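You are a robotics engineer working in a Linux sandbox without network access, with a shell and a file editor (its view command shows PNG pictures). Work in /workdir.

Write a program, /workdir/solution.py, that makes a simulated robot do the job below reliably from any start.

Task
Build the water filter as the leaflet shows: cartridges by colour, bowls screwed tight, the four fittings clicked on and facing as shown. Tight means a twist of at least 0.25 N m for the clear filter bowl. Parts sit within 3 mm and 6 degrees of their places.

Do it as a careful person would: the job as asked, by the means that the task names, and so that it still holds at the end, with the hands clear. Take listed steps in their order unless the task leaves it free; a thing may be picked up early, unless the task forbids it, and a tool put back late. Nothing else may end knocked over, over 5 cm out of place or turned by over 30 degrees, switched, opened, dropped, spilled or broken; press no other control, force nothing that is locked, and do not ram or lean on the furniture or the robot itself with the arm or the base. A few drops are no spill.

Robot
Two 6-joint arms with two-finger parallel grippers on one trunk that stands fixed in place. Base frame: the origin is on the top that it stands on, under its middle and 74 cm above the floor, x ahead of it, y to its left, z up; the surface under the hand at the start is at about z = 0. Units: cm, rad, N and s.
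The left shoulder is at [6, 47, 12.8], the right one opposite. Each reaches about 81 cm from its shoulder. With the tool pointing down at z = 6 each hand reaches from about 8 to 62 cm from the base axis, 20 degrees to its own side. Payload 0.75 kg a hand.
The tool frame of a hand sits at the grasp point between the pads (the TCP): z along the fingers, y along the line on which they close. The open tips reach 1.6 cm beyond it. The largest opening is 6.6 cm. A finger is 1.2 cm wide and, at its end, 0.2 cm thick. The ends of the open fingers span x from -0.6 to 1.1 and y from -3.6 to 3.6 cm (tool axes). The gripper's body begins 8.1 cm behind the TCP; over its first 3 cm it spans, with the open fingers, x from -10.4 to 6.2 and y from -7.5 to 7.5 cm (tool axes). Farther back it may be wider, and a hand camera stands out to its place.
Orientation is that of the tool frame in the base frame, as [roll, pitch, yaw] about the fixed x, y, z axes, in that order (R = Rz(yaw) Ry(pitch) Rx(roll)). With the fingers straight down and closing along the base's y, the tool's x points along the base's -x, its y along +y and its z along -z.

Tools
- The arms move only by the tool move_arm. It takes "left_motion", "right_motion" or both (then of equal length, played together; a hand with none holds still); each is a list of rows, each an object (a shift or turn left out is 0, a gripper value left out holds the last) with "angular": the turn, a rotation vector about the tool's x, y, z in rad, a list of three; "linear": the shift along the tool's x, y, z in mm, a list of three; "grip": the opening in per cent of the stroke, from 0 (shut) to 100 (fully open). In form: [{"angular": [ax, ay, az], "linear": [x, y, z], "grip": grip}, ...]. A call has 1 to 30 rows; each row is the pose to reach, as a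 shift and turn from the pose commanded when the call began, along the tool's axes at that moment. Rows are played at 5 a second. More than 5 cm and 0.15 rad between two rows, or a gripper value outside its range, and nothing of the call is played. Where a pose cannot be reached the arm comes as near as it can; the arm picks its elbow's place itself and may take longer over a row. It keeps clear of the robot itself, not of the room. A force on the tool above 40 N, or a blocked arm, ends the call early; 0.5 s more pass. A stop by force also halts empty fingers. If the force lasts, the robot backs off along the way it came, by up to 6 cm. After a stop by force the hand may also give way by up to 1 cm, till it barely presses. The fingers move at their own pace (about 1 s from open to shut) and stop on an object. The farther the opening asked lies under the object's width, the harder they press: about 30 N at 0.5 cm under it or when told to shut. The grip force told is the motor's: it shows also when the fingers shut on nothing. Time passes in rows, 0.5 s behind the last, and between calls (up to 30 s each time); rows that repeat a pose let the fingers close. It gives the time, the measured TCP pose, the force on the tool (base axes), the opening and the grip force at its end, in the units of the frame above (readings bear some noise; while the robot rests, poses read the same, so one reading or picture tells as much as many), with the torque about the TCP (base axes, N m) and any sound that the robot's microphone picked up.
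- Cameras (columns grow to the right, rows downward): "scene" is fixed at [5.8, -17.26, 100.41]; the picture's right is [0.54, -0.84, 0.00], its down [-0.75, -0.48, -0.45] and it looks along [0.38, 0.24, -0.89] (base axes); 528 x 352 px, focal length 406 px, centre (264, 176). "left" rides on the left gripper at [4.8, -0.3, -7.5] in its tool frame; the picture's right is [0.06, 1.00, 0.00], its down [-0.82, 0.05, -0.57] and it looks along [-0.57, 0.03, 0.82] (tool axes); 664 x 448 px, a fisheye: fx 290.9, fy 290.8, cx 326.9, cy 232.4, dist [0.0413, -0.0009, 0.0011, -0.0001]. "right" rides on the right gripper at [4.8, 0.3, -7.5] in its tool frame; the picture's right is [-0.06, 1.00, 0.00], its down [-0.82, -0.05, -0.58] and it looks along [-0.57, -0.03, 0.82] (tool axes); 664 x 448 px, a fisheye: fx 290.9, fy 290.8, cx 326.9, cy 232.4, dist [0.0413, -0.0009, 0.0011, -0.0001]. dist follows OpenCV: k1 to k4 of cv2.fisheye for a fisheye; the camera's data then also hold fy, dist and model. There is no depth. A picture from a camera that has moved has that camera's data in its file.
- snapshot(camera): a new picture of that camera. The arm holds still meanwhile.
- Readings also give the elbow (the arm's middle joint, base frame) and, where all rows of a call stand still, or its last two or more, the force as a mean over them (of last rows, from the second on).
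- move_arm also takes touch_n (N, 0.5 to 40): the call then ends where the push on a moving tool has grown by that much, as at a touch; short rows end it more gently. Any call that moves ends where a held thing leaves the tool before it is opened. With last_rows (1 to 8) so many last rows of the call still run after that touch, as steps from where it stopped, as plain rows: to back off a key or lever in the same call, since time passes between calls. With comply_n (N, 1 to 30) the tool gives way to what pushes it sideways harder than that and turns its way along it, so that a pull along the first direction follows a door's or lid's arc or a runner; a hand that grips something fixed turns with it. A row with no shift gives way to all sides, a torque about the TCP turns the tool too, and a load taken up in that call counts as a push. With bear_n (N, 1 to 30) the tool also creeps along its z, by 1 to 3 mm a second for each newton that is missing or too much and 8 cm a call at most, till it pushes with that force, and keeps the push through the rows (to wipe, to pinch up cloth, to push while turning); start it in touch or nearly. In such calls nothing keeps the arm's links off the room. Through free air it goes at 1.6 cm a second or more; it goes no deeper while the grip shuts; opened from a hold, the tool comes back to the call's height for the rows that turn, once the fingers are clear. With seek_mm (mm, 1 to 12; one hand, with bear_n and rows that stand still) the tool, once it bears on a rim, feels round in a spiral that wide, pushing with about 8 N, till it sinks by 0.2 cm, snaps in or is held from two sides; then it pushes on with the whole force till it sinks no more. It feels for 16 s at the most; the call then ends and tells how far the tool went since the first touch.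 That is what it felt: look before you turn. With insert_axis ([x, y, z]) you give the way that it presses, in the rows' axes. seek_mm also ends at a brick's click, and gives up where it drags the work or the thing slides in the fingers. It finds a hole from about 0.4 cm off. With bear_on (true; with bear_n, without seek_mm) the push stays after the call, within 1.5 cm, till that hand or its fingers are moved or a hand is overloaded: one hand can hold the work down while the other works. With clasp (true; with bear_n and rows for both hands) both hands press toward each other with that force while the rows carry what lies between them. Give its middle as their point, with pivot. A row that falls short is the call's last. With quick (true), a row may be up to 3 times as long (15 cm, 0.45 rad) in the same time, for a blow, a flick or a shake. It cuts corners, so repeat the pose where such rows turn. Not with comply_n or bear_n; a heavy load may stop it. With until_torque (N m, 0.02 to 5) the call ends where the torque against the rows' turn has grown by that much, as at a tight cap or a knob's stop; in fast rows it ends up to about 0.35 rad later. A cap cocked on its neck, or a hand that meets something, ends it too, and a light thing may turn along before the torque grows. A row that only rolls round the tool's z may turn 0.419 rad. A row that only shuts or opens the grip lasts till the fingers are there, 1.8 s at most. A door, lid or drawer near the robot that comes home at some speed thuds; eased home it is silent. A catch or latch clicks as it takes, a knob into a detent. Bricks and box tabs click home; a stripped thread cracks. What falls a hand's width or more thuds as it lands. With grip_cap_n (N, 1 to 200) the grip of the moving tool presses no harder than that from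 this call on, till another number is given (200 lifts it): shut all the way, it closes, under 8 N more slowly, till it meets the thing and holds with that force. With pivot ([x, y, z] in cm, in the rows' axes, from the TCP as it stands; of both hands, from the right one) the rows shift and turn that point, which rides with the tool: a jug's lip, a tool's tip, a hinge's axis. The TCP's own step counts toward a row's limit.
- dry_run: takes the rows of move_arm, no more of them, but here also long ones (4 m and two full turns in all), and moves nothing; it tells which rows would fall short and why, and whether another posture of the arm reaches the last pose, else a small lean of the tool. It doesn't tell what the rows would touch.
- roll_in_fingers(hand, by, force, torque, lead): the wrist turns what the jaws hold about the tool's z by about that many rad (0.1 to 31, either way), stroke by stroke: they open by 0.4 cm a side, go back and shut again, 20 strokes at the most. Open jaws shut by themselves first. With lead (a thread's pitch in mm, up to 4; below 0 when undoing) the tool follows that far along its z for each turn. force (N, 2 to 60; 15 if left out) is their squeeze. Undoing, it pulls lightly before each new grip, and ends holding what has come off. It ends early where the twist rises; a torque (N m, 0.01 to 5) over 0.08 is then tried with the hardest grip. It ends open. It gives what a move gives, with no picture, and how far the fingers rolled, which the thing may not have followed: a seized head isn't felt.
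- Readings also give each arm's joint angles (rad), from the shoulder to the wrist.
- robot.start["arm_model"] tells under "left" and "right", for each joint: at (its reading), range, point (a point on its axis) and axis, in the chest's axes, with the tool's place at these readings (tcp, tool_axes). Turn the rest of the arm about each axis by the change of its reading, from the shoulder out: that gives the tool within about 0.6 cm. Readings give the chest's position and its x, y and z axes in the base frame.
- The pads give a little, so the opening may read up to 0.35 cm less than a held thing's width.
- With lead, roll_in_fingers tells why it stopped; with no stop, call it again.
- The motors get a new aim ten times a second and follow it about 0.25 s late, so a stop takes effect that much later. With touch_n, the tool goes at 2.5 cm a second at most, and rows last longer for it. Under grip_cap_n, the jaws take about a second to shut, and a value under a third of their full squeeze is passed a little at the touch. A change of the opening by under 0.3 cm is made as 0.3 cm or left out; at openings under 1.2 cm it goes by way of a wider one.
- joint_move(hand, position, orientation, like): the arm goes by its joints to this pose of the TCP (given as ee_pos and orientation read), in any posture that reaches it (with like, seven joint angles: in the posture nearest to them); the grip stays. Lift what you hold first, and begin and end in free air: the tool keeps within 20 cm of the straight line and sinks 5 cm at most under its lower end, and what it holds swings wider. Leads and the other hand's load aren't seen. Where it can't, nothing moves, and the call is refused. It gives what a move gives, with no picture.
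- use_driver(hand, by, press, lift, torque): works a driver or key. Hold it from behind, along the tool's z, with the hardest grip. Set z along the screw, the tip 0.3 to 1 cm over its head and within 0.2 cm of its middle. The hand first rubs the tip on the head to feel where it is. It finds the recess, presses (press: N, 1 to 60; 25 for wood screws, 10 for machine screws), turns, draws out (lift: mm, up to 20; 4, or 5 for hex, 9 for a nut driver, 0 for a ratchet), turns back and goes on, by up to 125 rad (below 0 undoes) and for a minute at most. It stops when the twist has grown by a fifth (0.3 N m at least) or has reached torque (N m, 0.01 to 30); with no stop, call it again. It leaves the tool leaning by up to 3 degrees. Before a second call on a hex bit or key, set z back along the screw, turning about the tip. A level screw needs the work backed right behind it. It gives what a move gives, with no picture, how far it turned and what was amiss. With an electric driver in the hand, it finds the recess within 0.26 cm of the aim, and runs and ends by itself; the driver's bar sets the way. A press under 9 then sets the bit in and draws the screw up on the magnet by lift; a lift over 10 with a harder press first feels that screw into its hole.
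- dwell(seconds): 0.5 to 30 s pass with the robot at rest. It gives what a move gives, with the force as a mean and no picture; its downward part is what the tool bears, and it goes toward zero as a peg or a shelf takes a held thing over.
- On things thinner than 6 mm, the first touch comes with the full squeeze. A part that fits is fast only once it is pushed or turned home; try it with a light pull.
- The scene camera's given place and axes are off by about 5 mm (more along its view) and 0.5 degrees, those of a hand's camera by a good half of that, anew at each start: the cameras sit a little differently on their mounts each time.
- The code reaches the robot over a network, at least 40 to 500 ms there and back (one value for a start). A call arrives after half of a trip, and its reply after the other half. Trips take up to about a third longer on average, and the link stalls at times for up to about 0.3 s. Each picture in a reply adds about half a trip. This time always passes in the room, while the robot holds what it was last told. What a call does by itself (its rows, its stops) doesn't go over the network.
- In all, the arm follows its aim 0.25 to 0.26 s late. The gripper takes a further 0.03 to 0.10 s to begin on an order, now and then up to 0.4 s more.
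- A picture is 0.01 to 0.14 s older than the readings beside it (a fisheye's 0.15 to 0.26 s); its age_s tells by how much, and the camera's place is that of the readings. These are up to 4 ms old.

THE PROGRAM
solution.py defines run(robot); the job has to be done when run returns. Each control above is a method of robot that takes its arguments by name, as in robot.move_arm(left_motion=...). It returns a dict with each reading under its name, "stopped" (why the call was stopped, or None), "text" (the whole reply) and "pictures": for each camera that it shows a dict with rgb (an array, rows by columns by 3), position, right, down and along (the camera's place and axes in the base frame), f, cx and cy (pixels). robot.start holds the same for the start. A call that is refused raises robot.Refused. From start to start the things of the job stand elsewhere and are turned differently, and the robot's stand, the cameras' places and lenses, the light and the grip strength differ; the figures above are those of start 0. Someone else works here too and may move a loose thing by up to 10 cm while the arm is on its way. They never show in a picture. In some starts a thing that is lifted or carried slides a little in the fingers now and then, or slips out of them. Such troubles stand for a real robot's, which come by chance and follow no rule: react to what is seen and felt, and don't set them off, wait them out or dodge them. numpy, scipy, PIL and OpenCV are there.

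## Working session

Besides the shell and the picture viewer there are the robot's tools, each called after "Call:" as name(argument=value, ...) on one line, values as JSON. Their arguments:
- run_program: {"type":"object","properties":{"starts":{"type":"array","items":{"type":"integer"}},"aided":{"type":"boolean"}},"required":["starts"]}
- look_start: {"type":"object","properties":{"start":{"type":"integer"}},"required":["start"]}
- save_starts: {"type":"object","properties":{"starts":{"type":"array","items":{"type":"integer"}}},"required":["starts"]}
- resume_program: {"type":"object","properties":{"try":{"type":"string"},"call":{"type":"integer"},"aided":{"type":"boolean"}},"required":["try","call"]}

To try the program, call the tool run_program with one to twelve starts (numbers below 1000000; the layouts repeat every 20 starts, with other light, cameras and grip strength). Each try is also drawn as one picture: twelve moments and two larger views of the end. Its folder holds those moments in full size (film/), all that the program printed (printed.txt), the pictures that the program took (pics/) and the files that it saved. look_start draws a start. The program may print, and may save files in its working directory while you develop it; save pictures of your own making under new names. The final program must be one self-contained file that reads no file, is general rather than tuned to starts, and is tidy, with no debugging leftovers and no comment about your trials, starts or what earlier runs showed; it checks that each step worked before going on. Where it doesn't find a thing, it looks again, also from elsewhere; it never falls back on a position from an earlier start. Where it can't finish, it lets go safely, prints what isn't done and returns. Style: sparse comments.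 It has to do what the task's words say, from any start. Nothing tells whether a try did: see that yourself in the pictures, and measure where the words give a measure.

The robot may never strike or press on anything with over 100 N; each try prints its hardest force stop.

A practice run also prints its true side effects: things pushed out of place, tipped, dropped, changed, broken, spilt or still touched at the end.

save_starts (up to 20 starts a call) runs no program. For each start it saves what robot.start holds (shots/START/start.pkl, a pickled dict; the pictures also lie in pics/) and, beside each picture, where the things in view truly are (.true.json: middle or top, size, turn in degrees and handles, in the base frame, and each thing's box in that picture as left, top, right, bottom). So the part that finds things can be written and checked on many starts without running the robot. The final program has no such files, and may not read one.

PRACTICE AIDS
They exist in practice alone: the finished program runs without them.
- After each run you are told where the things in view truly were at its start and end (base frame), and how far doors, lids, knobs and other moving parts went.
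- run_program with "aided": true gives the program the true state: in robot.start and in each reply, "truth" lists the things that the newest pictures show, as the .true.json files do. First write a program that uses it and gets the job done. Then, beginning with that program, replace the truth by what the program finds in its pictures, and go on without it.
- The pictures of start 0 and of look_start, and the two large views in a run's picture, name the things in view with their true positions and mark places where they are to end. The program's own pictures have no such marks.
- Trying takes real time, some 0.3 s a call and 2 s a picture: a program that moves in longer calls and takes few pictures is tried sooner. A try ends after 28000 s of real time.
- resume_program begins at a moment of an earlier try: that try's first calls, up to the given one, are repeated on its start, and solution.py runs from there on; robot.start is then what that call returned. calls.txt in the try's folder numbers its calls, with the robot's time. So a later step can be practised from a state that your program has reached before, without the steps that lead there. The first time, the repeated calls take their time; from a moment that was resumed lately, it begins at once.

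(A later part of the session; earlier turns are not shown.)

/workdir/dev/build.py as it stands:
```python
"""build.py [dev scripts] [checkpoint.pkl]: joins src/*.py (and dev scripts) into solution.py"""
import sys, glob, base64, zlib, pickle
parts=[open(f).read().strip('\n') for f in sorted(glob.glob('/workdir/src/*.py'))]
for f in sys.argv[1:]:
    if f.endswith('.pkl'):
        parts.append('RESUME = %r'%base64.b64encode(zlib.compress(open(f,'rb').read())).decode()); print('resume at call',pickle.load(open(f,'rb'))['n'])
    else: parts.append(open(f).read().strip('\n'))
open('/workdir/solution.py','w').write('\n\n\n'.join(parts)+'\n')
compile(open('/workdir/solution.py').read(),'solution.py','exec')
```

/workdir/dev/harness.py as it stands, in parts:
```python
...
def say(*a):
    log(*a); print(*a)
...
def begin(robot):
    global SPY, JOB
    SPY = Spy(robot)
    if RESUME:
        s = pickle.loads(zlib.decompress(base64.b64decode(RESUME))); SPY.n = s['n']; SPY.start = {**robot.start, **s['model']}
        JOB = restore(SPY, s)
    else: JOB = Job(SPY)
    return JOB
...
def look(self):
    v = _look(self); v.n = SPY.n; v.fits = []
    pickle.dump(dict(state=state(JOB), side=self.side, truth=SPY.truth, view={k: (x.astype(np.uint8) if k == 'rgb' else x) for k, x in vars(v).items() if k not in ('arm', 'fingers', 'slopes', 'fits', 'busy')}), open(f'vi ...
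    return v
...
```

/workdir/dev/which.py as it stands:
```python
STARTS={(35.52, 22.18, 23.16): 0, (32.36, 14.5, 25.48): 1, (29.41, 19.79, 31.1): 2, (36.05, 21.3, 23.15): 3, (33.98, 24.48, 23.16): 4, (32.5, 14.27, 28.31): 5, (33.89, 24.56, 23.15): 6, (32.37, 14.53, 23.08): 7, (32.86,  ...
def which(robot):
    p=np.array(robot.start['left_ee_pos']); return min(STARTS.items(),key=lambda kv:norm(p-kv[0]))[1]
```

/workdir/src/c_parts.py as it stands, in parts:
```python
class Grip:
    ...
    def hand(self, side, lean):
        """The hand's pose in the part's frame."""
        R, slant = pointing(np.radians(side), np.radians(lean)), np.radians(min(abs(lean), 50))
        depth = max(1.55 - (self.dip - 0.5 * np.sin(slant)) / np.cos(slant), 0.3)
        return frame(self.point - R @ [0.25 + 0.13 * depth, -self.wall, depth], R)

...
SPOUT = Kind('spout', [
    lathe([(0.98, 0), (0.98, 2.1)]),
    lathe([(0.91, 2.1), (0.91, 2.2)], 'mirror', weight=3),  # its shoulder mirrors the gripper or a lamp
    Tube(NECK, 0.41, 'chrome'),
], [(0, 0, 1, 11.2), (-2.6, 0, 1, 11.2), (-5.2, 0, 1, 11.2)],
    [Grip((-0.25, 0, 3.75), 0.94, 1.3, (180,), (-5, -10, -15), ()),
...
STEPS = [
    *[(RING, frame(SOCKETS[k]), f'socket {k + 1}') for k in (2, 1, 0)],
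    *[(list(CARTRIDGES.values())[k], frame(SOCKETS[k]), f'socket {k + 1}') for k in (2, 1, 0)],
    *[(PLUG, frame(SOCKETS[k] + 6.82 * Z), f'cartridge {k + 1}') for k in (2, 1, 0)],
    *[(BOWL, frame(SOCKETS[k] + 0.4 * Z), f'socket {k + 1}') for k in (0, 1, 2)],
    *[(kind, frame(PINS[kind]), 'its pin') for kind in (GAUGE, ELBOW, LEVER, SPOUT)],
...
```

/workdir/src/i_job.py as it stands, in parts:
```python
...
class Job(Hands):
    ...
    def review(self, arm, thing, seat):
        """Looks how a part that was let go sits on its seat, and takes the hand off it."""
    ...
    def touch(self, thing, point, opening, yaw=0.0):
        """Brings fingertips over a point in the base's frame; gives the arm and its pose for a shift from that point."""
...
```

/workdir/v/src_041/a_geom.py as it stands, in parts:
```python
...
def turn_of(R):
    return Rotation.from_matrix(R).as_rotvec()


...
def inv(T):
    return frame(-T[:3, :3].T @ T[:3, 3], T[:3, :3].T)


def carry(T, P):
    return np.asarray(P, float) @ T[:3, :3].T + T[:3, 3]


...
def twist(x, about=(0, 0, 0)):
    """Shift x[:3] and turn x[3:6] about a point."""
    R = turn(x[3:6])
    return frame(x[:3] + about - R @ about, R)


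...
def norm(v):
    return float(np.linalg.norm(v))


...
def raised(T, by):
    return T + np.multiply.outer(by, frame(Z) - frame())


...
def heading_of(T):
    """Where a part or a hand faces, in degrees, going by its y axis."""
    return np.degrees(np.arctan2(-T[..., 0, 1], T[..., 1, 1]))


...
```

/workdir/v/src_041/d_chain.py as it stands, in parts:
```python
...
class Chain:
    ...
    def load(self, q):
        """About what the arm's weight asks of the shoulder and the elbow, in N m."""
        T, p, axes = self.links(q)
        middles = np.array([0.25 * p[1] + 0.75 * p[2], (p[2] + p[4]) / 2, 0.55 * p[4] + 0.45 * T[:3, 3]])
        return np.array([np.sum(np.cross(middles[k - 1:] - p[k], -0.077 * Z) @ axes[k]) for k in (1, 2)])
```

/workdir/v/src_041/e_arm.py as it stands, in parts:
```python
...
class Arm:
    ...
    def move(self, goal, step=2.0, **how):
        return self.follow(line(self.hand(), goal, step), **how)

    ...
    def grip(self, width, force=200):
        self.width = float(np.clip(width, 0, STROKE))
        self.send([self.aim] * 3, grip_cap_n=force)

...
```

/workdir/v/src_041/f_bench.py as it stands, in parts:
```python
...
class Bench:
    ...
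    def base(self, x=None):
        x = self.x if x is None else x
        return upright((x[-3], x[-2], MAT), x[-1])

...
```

View /workdir/v/a.png

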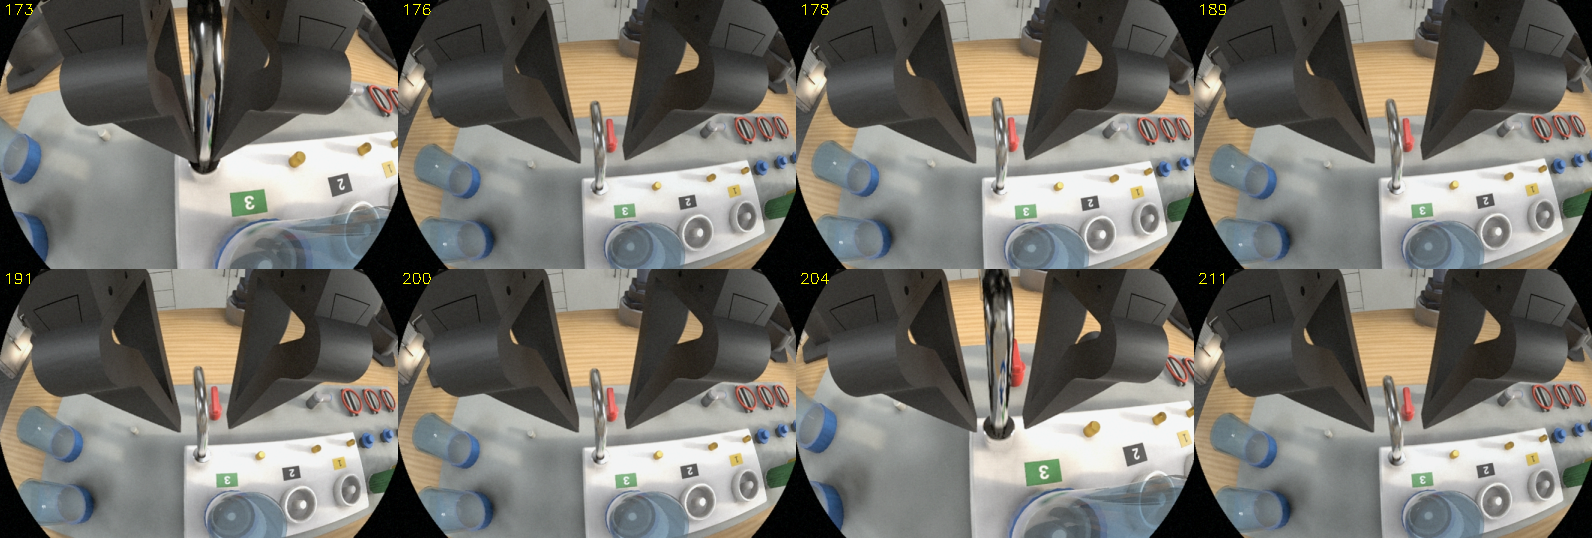

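```bash
cd /workdir; cat dev/ck.py; python3 - <<'E'
import json,glob
K={}
for d in glob.glob('runs/039_*')+glob.glob('runs/041_*')+glob.glob('runs/031_*')+glob.glob('runs/040_*'):
    f=d+'/pics/000_left.json'
    try: K[tuple(json.load(open(f))['position'])]=int(d.split('start')[1])
    except Exception as e: print(d,e)
print(sorted(K.values()))
open('dev/which.py','w').write(f"STARTS={K}\ndef which(robot):\n    p=np.array(robot.start['pictures']['left']['position']); return min(STARTS.items(),key=lambda kv:norm(p-kv[0]))[1]\n")
E
cat > /tmp/exp.py <<'E'
def run(robot):
    job=begin(robot); arm=job.right; thing=next(t for t in job.things if t.kind is SPOUT); seat=STEPS[15][1]
    def yaw(): return heading_of(inv(job.base()@seat)@thing.pose)
    def rv(tag):
        job.review(arm,thing,seat); o=inv(job.base()@seat)@thing.pose; say(tag,o[:3,3],np.degrees(turn_of(o[:3,:3])))
    rv('start')
    for deg,force,up in ((0,15,0),(-4,15,0),(4,15,0),(-2,200,0),(2,200,0.4),(-2,200,0.4),(0,1,0)):
        job.touch(thing,carry(seat,2.4*Z),2.7,np.radians(yaw()))
        h0=heading_of(arm.hand()); arm.grip(0,force); h1=heading_of(arm.hand())
        arm.move(raised(twist(np.r_[0,0,0,0,0,np.radians(deg)],(job.base()@seat)[:3,3])@arm.hand(),up),free=False); h2=heading_of(arm.hand())
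        arm.look(); arm.grip(2.7); arm.look()
        rv(f'turn {deg} force {force} up {up} hand {h1-h0:.1f} {(h2-h1+180)%360-180:.1f}')
E
python3 dev/ck.py 042_start34 176; python3 dev/build.py dev/harness.py /tmp/exp.py /tmp/ck.pkl
```

```text
"""ck.py RUN CALL: checkpoint from a saved view -> /tmp/ck.pkl"""
import sys,glob,pickle
d=sorted(glob.glob(f'/workdir/runs/{int(sys.argv[1]):03d}_*'))[0]
pickle.dump(pickle.load(open(f'{d}/view_{int(sys.argv[2]):04d}.pkl','rb'))['state'],open('/tmp/ck.pkl','wb'))
[0, 1, 2, 3, 4, 5, 6, 7, 8, 9, 10, 11, 12, 13, 14, 15, 16, 17, 18, 19, 20, 21, 22, 23, 24, 25, 26, 27, 28, 29, 30, 31, 32, 33, 34, 35, 36, 37, 38, 39, 40, 41, 42, 43]
resume at call 178Traceback (most recent call last):
  File "/workdir/dev/ck.py", line 3, in <module>
    d=sorted(glob.glob(f'/workdir/runs/{int(sys.argv[1]):03d}_*'))[0]
                                        ~~~^^^^^^^^^^^^^
ValueError: invalid literal for int() with base 10: '042_start34'
```

Call:
resume_program(try="runs/042_start34", call=176, aided=true)

```text
start 34: the program crashed; ended at 394 s after 2 calls; force stops 0; side effects: none; picture: runs/043_start34/film.png
truly, at the start (base frame, cm): water filter base middle [39.2, -2.4, 3.3], turned -93.0 degrees; red seal ring middle [28.0, 31.7, 2.0], turned -93.0 degrees; yellow filter cartridge middle [44.1, 23.4, 4.9], turned -93.0 degrees; blue end plug middle [36.5, 31.3, 2.3], turned -93.0 degrees; red seal ring middle [27.6, 24.3, 2.0], turned -93.0 degrees; black filter cartridge middle [44.5, 30.9, 4.9], turned -93.0 degrees; blue end plug middle [36.1, 23.8, 2.3], turned -93.0 degrees; red seal ring middle [27.2, 16.8, 2.0], turned -93.0 degrees; green filter cartridge middle [43.7, 15.9, 4.9], turned -93.0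 degrees; blue end plug middle [35.7, 16.3, 2.3], turned -93.0 degrees; clear filter bowl middle [41.1, -22.5, 5.8], turned -93.0 degrees; clear filter bowl middle [40.6, -32.5, 5.8], turned -93.0 degrees; clear filter bowl middle [31.4, -35.5, 5.8], turned -93.0 degrees; grey inlet elbow middle [26.7, 7.1, 2.6], turned -93.0 degrees; filter gauge middle [26.2, -2.7, 3.7], turned -93.0 degrees; red filter lever middle [25.8, -11.2, 2.5], turned -93.0 degrees
truly, at the end (base frame, cm): water filter base middle [39.2, -2.4, 3.3], turned -93.0 degrees; red seal ring middle [28.0, 31.7, 2.0], turned -93.0 degrees; yellow filter cartridge middle [44.1, 23.4, 4.9], turned -93.0 degrees; blue end plug middle [36.5, 31.3, 2.3], turned -93.0 degrees; red seal ring middle [27.6, 24.3, 2.0], turned -93.0 degrees; black filter cartridge middle [44.5, 30.9, 4.9], turned -93.0 degrees; blue end plug middle [36.1, 23.8, 2.3], turned -93.0 degrees; red seal ring middle [27.2, 16.8, 2.0], turned -93.0 degrees; green filter cartridge middle [43.7, 15.9, 4.9], turned -93.0 degrees; blue end plug middle [35.7, 16.3, 2.3], turned -93.0 degrees; clear filter bowl middle [41.1, -11.1, 8.8], turned 116.0 degrees; clear filter bowl middle [40.6, -32.5, 5.8], turned -93.0 degrees; clear filter bowl middle [31.4, -35.5, 5.8], turned -93.0 degrees; grey inlet elbow middle [26.7, 7.1, 2.6], turned -93.0 degrees; filter gauge middle [26.1, -2.7, 3.7], turned -93.0 degrees; red filter lever middle [25.8, -11.2, 2.5], turned -93.0 degrees
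Traceback (most recent call last):
  File "solution.py", line 1831, in run
    rv('start')
    ~~^^^^^^^^^
  File "solution.py", line 1830, in rv
    job.review(arm,thing,seat); o=inv(job.base()@seat)@thing.pose; say(tag,o[:3,3],np.degrees(turn_of(o[:3,:3])))
    ~~~~~~~~~~^^^^^^^^^^^^^^^^
  File "solution.py", line 1503, in review
    raise Trouble(f'the {thing.kind.name} is not seen on its seat')
<run_path>.Trouble: the spout is not seen on its seat
```

```bash
cd /workdir; cat /tmp/exp.py; echo ------; cat dev/harness.py; echo -----; cat src/i_job.py
```

```text
def run(robot):
    job=begin(robot); arm=job.right; thing=next(t for t in job.things if t.kind is SPOUT); seat=STEPS[15][1]
    def yaw(): return heading_of(inv(job.base()@seat)@thing.pose)
    def rv(tag):
        job.review(arm,thing,seat); o=inv(job.base()@seat)@thing.pose; say(tag,o[:3,3],np.degrees(turn_of(o[:3,:3])))
    rv('start')
    for deg,force,up in ((0,15,0),(-4,15,0),(4,15,0),(-2,200,0),(2,200,0.4),(-2,200,0.4),(0,1,0)):
        job.touch(thing,carry(seat,2.4*Z),2.7,np.radians(yaw()))
        h0=heading_of(arm.hand()); arm.grip(0,force); h1=heading_of(arm.hand())
        arm.move(raised(twist(np.r_[0,0,0,0,0,np.radians(deg)],(job.base()@seat)[:3,3])@arm.hand(),up),free=False); h2=heading_of(arm.hand())
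        arm.look(); arm.grip(2.7); arm.look()
        rv(f'turn {deg} force {force} up {up} hand {h1-h0:.1f} {(h2-h1+180)%360-180:.1f}')
------
import pickle, time, base64, zlib, traceback
np.set_printoptions(precision=2, suppress=True, linewidth=200)
class Spy:
    def __init__(s, robot, n=0):
        s.r, s.start, s.Refused, s.n, s.truth, s.out = robot, robot.start, robot.Refused, n, None, open('log.txt', 'w')
        s.clock = 0; s.snaps = 0
    def __getattr__(s, name):
        def f(**kw):
            t0 = time.time(); r = getattr(s.r, name)(**kw); s.n += 1; dt = f'[{time.time()-t0:.1f}s {r.get("clock", s.clock):.0f}]'
            s.clock = r.get('clock', s.clock)
            if r.get('truth'): s.truth = r['truth']
            opts = {k: v for k, v in kw.items() if 'motion' not in k and k not in ('like', 'position', 'orientation')}
            side = kw.get('hand') or ('left' if 'left_motion' in kw else 'right')
            if name == 'snapshot': s.snaps += 1; log('  #', s.n, dt, 'snapshot', kw['camera'], s.snaps)
            else:
                extra = [l for l in r['text'].split('\n') if not l.startswith(('left_', 'right_', 'clock', 'chest', 'left joints', 'right joints'))]
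                log('  #', s.n, dt, name, len(kw.get(side + '_motion', [])), opts or '', r.get(side + '_ee_pos'), 'F', r.get(side + '_wrist_force'), 'T', r.get(side + '_torque'), 'o', r.get(side + '_opening'), r.get(side + '_gripper_force'), r['stopped'] or '', ' | '.join(extra))
            return r
        return f
SPY = None
def log(*a):
    print(*a, file=SPY.out, flush=True)
def say(*a):
    log(*a); print(*a)
ALL = {k.name: k for k in KIT}
ARMF = ['q', 'aim', 'aim_known', 'bias', 'told_mount', 'mount', 'mount_share', 'width', 'hold', 'opening', 'looked_from', 'snapped', 'stopped', 'torque']
GRIPS = [g for k in KIT for g in k.grips]
def state(job):
    return dict(n=SPY.n, model={k: SPY.start[k] for k in ('arm_model', 'chest position', 'chest axes')}, x=job.x, doubt=job.doubt, stands=job.stands,
        things=[(t.kind.name, {k: v for k, v in vars(t).items() if k != 'kind'}) for t in job.things],
        arms=[({k: getattr(a, k) for k in ARMF}, job.things.index(a.held) if a.held else None, GRIPS.index(a.grasp) if a.grasp else None) for a in job.arms])
def mark(job, tag):
    pickle.dump(state(job), open(f'ck_{tag}.pkl', 'wb')); log('CHECKPOINT', tag, SPY.n, 'clock', SPY.clock)
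def restore(robot, s):
    job = Job.__new__(Job); job.robot = robot; job.things = []
    job.x, job.doubt, job.stands, job.landmarks = s['x'].copy(), s['doubt'].copy(), s['stands'], list(BASE.pieces)
    for name, d in s['things']:
        t = Thing(ALL[name], frame(), STANDING); vars(t).update(d); job.things.append(t)
        if t.seat is not None: job.fix(t, next(st[1] for st in STEPS if st[0] is t.kind and norm((st[1] - t.seat)[:3, 3]) < 1))
    job.arms = []
    for side, (d, h, g) in zip(('left', 'right'), s['arms']):
        a = Arm.__new__(Arm); vars(a).update(d); a.robot, a.side, a.sign = robot, side, 1 if side == 'left' else -1
        a.chain = Chain(s['model'], side); a.held = None if h is None else job.things[h]; a.grasp = None if g is None else GRIPS[g]
        a.x = job.x[job.share(side)]; job.arms.append(a)
    job.left, job.right = job.arms
    return job
RESUME = None
JOB = None
def begin(robot):
    global SPY, JOB
    SPY = Spy(robot)
    if RESUME:
        s = pickle.loads(zlib.decompress(base64.b64decode(RESUME))); SPY.n = s['n']; SPY.start = {**robot.start, **s['model']}
        JOB = restore(SPY, s)
    else: JOB = Job(SPY)
    return JOB
_look = Arm.look
def look(self):
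    v = _look(self); v.n = SPY.n; v.fits = []
    pickle.dump(dict(state=state(JOB), side=self.side, truth=SPY.truth, view={k: (x.astype(np.uint8) if k == 'rgb' else x) for k, x in vars(v).items() if k not in ('arm', 'fingers', 'slopes', 'fits', 'busy')}), open(f'view_{v.n:04d}.pkl', 'wb'))
    return v
Arm.look = look
_fit = Fit.__init__
def fit_init(self, view, pieces, *a, **k):
    _fit(self, view, pieces, *a, **k)
    name = next((kind.name for kind in [BASE, *KIT] if kind.pieces[0] is pieces[0]), 'fingers')
    if SPY: log('      fit', getattr(view, 'n', 0), name, f'{self.share:.2f} {self.count:.0f}', f'|x|={norm(self.x):.1f}', self.x if len(self.x) == 6 else '')
    if SPY and hasattr(view, 'fits') and len(self.good):
        view.fits.append((name, self.edges.pixels(self.place(self.x)), self.good)); pickle.dump(view.fits, open(f'fits_{view.n:04d}.pkl', 'wb'))
Fit.__init__ = fit_init
def truths(word=''):
    T = SPY.truth or []
    T = T['things'] if isinstance(T, dict) else T
    return [(t['name'], t['centre'], t.get('yaw'), t.get('tilt')) for t in T if word in t['name']]
-----
SHIFTS = ((0, 0), (0, 0), (-0.2, 0), (0.2, 0), (0, 0.2), (0, -0.2), (-0.4, 0), (0.4, 0), (0, 0.4), (0, -0.4))
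SEATED = np.array([0.15, 0.15, 0.3, 0.03, 0.03, 0.08])
TIGHT = 0.4


class Job(Hands):
    """Builds the filter."""

    def seatings(self, thing, seat):
        """The ways in which a part may sit on its seat; a ring may hang on the rim of its socket."""
        return perches(self.base() @ seat, 0.68, 0.26) if thing.kind is RING else [self.base() @ seat]

    def review(self, arm, thing, seat):
        """Looks how a part that was let go sits on its seat, and takes the hand off it."""
        def seen():
            view = self.look(arm)
            thing.place(self.base() @ seat, SEATED)
            return self.see(view, thing, 0.05, self.seatings(thing, seat))

        near = thing.kind is not SPOUT and seen()
        self.leave(arm, thing)
        if not (near or seen()):
            raise Trouble(f'the {thing.kind.name} is not seen on its seat')

    def straighten(self, arm, goal):
        """A hard push on a plug can leave its cartridge leaning; light ones to the side set it upright."""
        for share in (0.3, 0.7, 1.2):
            off = self.offset(arm, goal)
            if norm(off[:2]) > 0.09 and off[2] < 0.5:
                arm.press(self.centred(arm, frame(-share * off * [1, 1, 0]) @ goal, max(0, off[2] - 0.1)), 6)
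                self.watch(arm)

    def insert(self, arm, goal):
        """Pushes the held part onto its seat. Where it stops on the rim, it is tried again a little to one side."""
        kind = arm.held.kind
        for shift in SHIFTS:
            aim = frame((*shift, 0)) @ goal
            if kind is SPOUT:
                self.sound(arm, aim)
            self.align(arm, aim, kind.mouth + 0.5, 0.05)
            arm.move(self.centred(arm, aim, kind.mouth - 0.6), step=0.4, free=False)
            if kind is PLUG or self.offset(arm, goal)[2] < kind.mouth - 0.3:
                self.watch(arm)
                for force in kind.pushes:
                    height = self.offset(arm, goal)[2] - (0.9 if force < 10 else 0.4)
                    arm.press(self.centred(arm, aim, max(0.35 * (kind is SPOUT), height)), force)
                    self.watch(arm)
                    if kind is PLUG and force >= 20:
                        self.straighten(arm, goal)
                    if self.offset(arm, goal)[2] < 0.05 and force >= 20:
                        break
                if self.offset(arm, goal)[2] < (0.95 if kind is SPOUT else 0.5):
                    return
            arm.move(self.centred(arm, aim, kind.mouth + 0.6), step=0.5, free=False)
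        raise Trouble(f'the {kind.name} would not go on')

    def place(self, arm, goal):
        kind = arm.held.kind
        self.travel(arm, self.centred(arm, goal, kind.mouth + (2.7 if kind is SPOUT else 1.3)))
        if kind is RING:
            self.align(arm, goal, kind.mouth + 0.5, 0.05)
        elif kind is BOWL:
            self.align(arm, goal, kind.mouth + 0.3, 0.15)
            arm.move(self.centred(arm, goal, 2.1), step=1.0)
            self.align(arm, goal, 1.6, 0.05)
            for force in (2, 6):
                arm.press(self.centred(arm, goal, 0.5), force)
                self.watch(arm)
        else:
            self.insert(arm, goal)
        self.review(arm, self.release(arm), goal)

    def touch(self, thing, point, opening, yaw=0.0):
        """Brings fingertips over a point in the base's frame; gives the arm and its pose for a shift from that point."""
        grip, posts, options = thing.kind.grips[0], self.posts(thing), []
        for side, lean in grip.ways[grip.seating]:
            R, edge = pointing(np.radians(side), np.radians(lean)), np.clip(lean / 5 + 1, -1, 1)
            tip = np.array([0.45 + 0.35 * edge, 0, 1.51 + 0.04 * edge])
            on = frame(point - R @ tip, R)
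            options += [(self.strain(arm, self.base() @ on, opening, 3, posts) + abs(side) / 60 + abs(lean - grip.leans[0]) / 10
                         + norm(gap(arm.hand(), self.base() @ on)[:3]) / 30, arm, tip, on) for arm in self.arms]
        cost, arm, tip, on = min(options, key=SCORE)
        if cost == np.inf:
            raise Trouble(f'no hand can press on the {thing.kind.name}')

        def touching(shift):
            return self.base() @ twist(np.r_[shift, 0, 0, yaw], point) @ on

        over = thing.kind.heights(thing.pose)[1] - MAT - point[2] + 1.2
        self.make_way(arm)
        arm.width = opening
        self.travel(arm, touching(over * Z))
        if thing.kind is SPOUT:
            self.look(arm)
            arm.settle(touching(over * Z), 0.15, tip, tries=2)
            arm.move(touching(0.9 * Z), step=0.8)
        self.look(arm)
        arm.settle(touching((0.45 if thing.kind is SPOUT else 0.9) * Z), 0.06, tip)
        return arm, touching

    def push_ring(self, thing, seat):
        """Pushes the high side of a ring down and off the rim of its socket."""
        T = inv(self.base()) @ thing.pose
        out = -unit(T[:3, 2] * [1, 1, 0] + 0.1 * (T - seat)[:3, 3] * [1, 1, 0])
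        high = carry(T, 2.62 * unit(out @ T[:3, :3] * [1, 1, 0]) + 0.48 * Z)
        arm, touching = self.touch(thing, high - 0.08 * out, 0)
        arm.press(touching(0.25 * out - 0.7 * Z), 4)
        arm.move(touching(0.25 * out + 1.0 * Z), step=0.5, free=False)
        arm.grip(3)
        self.review(arm, thing, seat)

    def face(self, thing, seat):
        """Turns the spout on its pin till it faces as it should; once clicked on, it turns no more."""
        height, opening = thing.kind.pushed_at
        for within in (0.02, 0.028, 0.04):
            yaw = np.radians(heading_of(inv(self.base() @ seat) @ thing.pose))
            if abs(yaw) < within:
                break
            arm, _ = self.touch(thing, carry(seat, (height + 0.2) * Z), opening, yaw)
            arm.grip(0, 15)
            arm.move(twist(np.r_[0, 0, 0, 0, 0, -yaw], (self.base() @ seat)[:3, 3]) @ arm.hand(), free=False)
            arm.grip(opening)
            self.review(arm, thing, seat)

    def push_home(self, thing, seat):
        """Pushes on a part with the fingertips. The spout is held lightly meanwhile."""
        kind = thing.kind
        if kind is SPOUT:
            self.face(thing, seat)
        height, opening = kind.pushed_at
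        above = (inv(self.base() @ seat) @ thing.pose)[2, 3]
        above = np.clip(above, 0, 0.2) if kind is SPOUT else above
        arm, touching = self.touch(thing, carry(seat, (height + above) * Z), opening)
        if kind is SPOUT:
            arm.pinch()
        for force in (14, 22, 30):
            arm.press(touching(min(0.1 - above, 0) * Z), force)
            if arm.snapped:
                break
        if kind is not SPOUT:
            arm.move(touching(0.9 * Z), step=0.5, free=False)
        arm.grip(kind.grips[0].opening)
        self.review(arm, thing, seat)

    def sweep(self, thing, seat):
        """The arm and lean that can turn a bowl on its socket farthest, and the headings between which they can."""
        posts, options = self.posts(thing), []
        for arm, lean in product(self.arms, TWIST.leans):
            run = []
            for heading in range(-140, 141, 5):
                easy = self.strain(arm, self.base() @ seat @ TWIST.hand(heading, lean), STROKE, 1.0, posts) < 4.5
                run = run + [heading] if easy else []
                if len(run) > 6:
                    first, last = run[-1], run[-27:][0]
                    options.append((first - last - 1.5 * lean - abs(first + last) / 20, arm, lean, first, last))
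        if not options:
            raise Trouble('no hand can turn the bowl')
        return max(options, key=SCORE)[1:]

    def stroke(self, arm, seat, degrees, step):
        """Turns the gripped bowl clockwise about its axis; tells whether its twist stopped the hand."""
        start, axis = arm.hand(), carry(self.base() @ seat, (0, 0, 0))
        angles = np.linspace(0, -np.radians(degrees), int(degrees / step) + 2)[1:]
        aims, _, _ = arm.course([twist(np.r_[0, 0, 0, 0, 0, a], axis) @ start for a in angles])
        arm.send([aim + arm.give(aim, 5) for aim in aims + aims[-1:]], until_torque=TIGHT)
        return 'torque' in arm.stopped

    def screw(self, thing, seat):
        """Turns a bowl till it resists, and then once more, slowly and with a new grip."""
        arm, lean, first, last = self.sweep(thing, seat)

        def around(heading, height=0.3):
            return raised(self.base() @ seat, height) @ TWIST.hand(heading, lean)

        self.make_way(arm)
        arm.width = STROKE
        self.travel(arm, self.within_reach(arm, around(first, 4.7)))
        self.look(arm)
        arm.settle(self.within_reach(arm, around(first, 4.7)), 0.15, tries=2)
        arm.move(around(first), step=0.8)
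        idle, resists = 0.27, False
        for _ in range(int(1500 / (first - last)) + 3):
            arm.grip(0)
            if abs(arm.opening - 5.3) > 0.45:
                raise Trouble('the fingers missed the bowl')
            slowly = resists
            resists = self.stroke(arm, seat, 10, 0.5 if slowly else 5) or arm.torque[2] > idle + 0.3
            tight = slowly and resists
            if not resists:
                idle = min(idle, arm.torque[2])
                resists = self.stroke(arm, seat, first - last - 10, 5)
            arm.relax()
            arm.grip(STROKE)
            if tight:
                break
            self.look(arm)
            arm.regain()
            now = heading_of(inv(self.base()) @ arm.hand())
            arm.follow([around(h) for h in np.linspace(now, first, int(abs(first - now) / 7) + 2)])
        self.review(arm, thing, seat)
        thing.fast = tight and (inv(self.base() @ seat) @ thing.pose)[2, 3] < 0.25

    def advance(self, thing, seat):
        """Does what a part needs next, going by how it lies; tells when it needs nothing more."""
        kind, off = thing.kind, inv(self.base() @ seat) @ thing.pose
        beside, height, tilt, turned = norm(off[:2, 3]), off[2, 3], tilt_of(off), abs(heading_of(off)) * kind.faces
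        if kind.faces and beside < 0.8:
            thing.fast = self.left.snapped or self.right.snapped
        if thing.fast or kind is not BOWL and not kind.faces and beside < 0.3 and abs(height) < 0.2 and tilt < 5:
            return True
        if kind is RING and beside < 0.9 and abs(height) < 1.8:
            self.push_ring(thing, seat)
        elif beside < 0.8 and abs(height) < (1.0 if kind is BOWL else kind.mouth - 0.4) and tilt < 10 and turned < (15 if kind is SPOUT else 2.7):
            (self.screw if kind is BOWL else self.push_home)(thing, seat)
        else:
            take = self.plan(thing, seat)
            if not take:
                raise Trouble(f'no hand can take the {kind.name} to its place')
            self.pick(thing, take)
            (self.place if norm(gap(take.goal, seat)[:3]) < 0.1 else self.set_down)(take.arm, take.goal)
        return False

    def fit(self, kind, seat):
        parts = [t for t in self.things if t.kind is kind and t.seat is None]
        if not parts:
            raise Trouble(f'no {kind.name} was found')
        thing = min(parts, key=lambda t: norm(t.pose[:2, 3] - self.base()[:2, 3]))
        self.left.snapped = self.right.snapped = False
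        troubles = []
        for _ in range(40):
            try:
                if thing.lost:
                    self.free_hands()
                    if not self.refind(thing, self.seatings(thing, seat)):
                        break
                if self.advance(thing, seat):
                    return self.fix(thing, seat)
            except Trouble as trouble:
                thing.lost = True
                troubles.append(str(trouble))
                if len(troubles) > 14 or troubles.count(str(trouble)) > 4:
                    raise
                print(f'Trying again: {trouble}.')
        raise Trouble(f'the {kind.name} could not be fitted')

    def to_do(self):
        return [step for step in STEPS if not any(thing.seat is step[1] for thing in self.things)]

    def finish(self):
        with suppress(Trouble):
            self.free_hands()
        for arm in self.arms:
            with suppress(Trouble):
                self.park(arm)
        for kind, _, place in self.to_do():
            print(f'Not done: the {kind.name} on {place}.')


def run(robot):
    job = Job(robot)
    try:
        job.prepare()
        for kind, seat, _ in job.to_do():
            job.fit(kind, seat)
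    except Trouble as trouble:
        print(f'Stopped: {trouble}.')
    job.finish()
```

```bash
cd /workdir; wc -l src/*
```

```text
   83 src/a_geom.py
  349 src/b_vision.py
  178 src/c_parts.py
   68 src/d_chain.py
  221 src/e_arm.py
  230 src/f_bench.py
  158 src/g_job.py
  179 src/h_hands.py
  267 src/i_job.py
 1733 total
```

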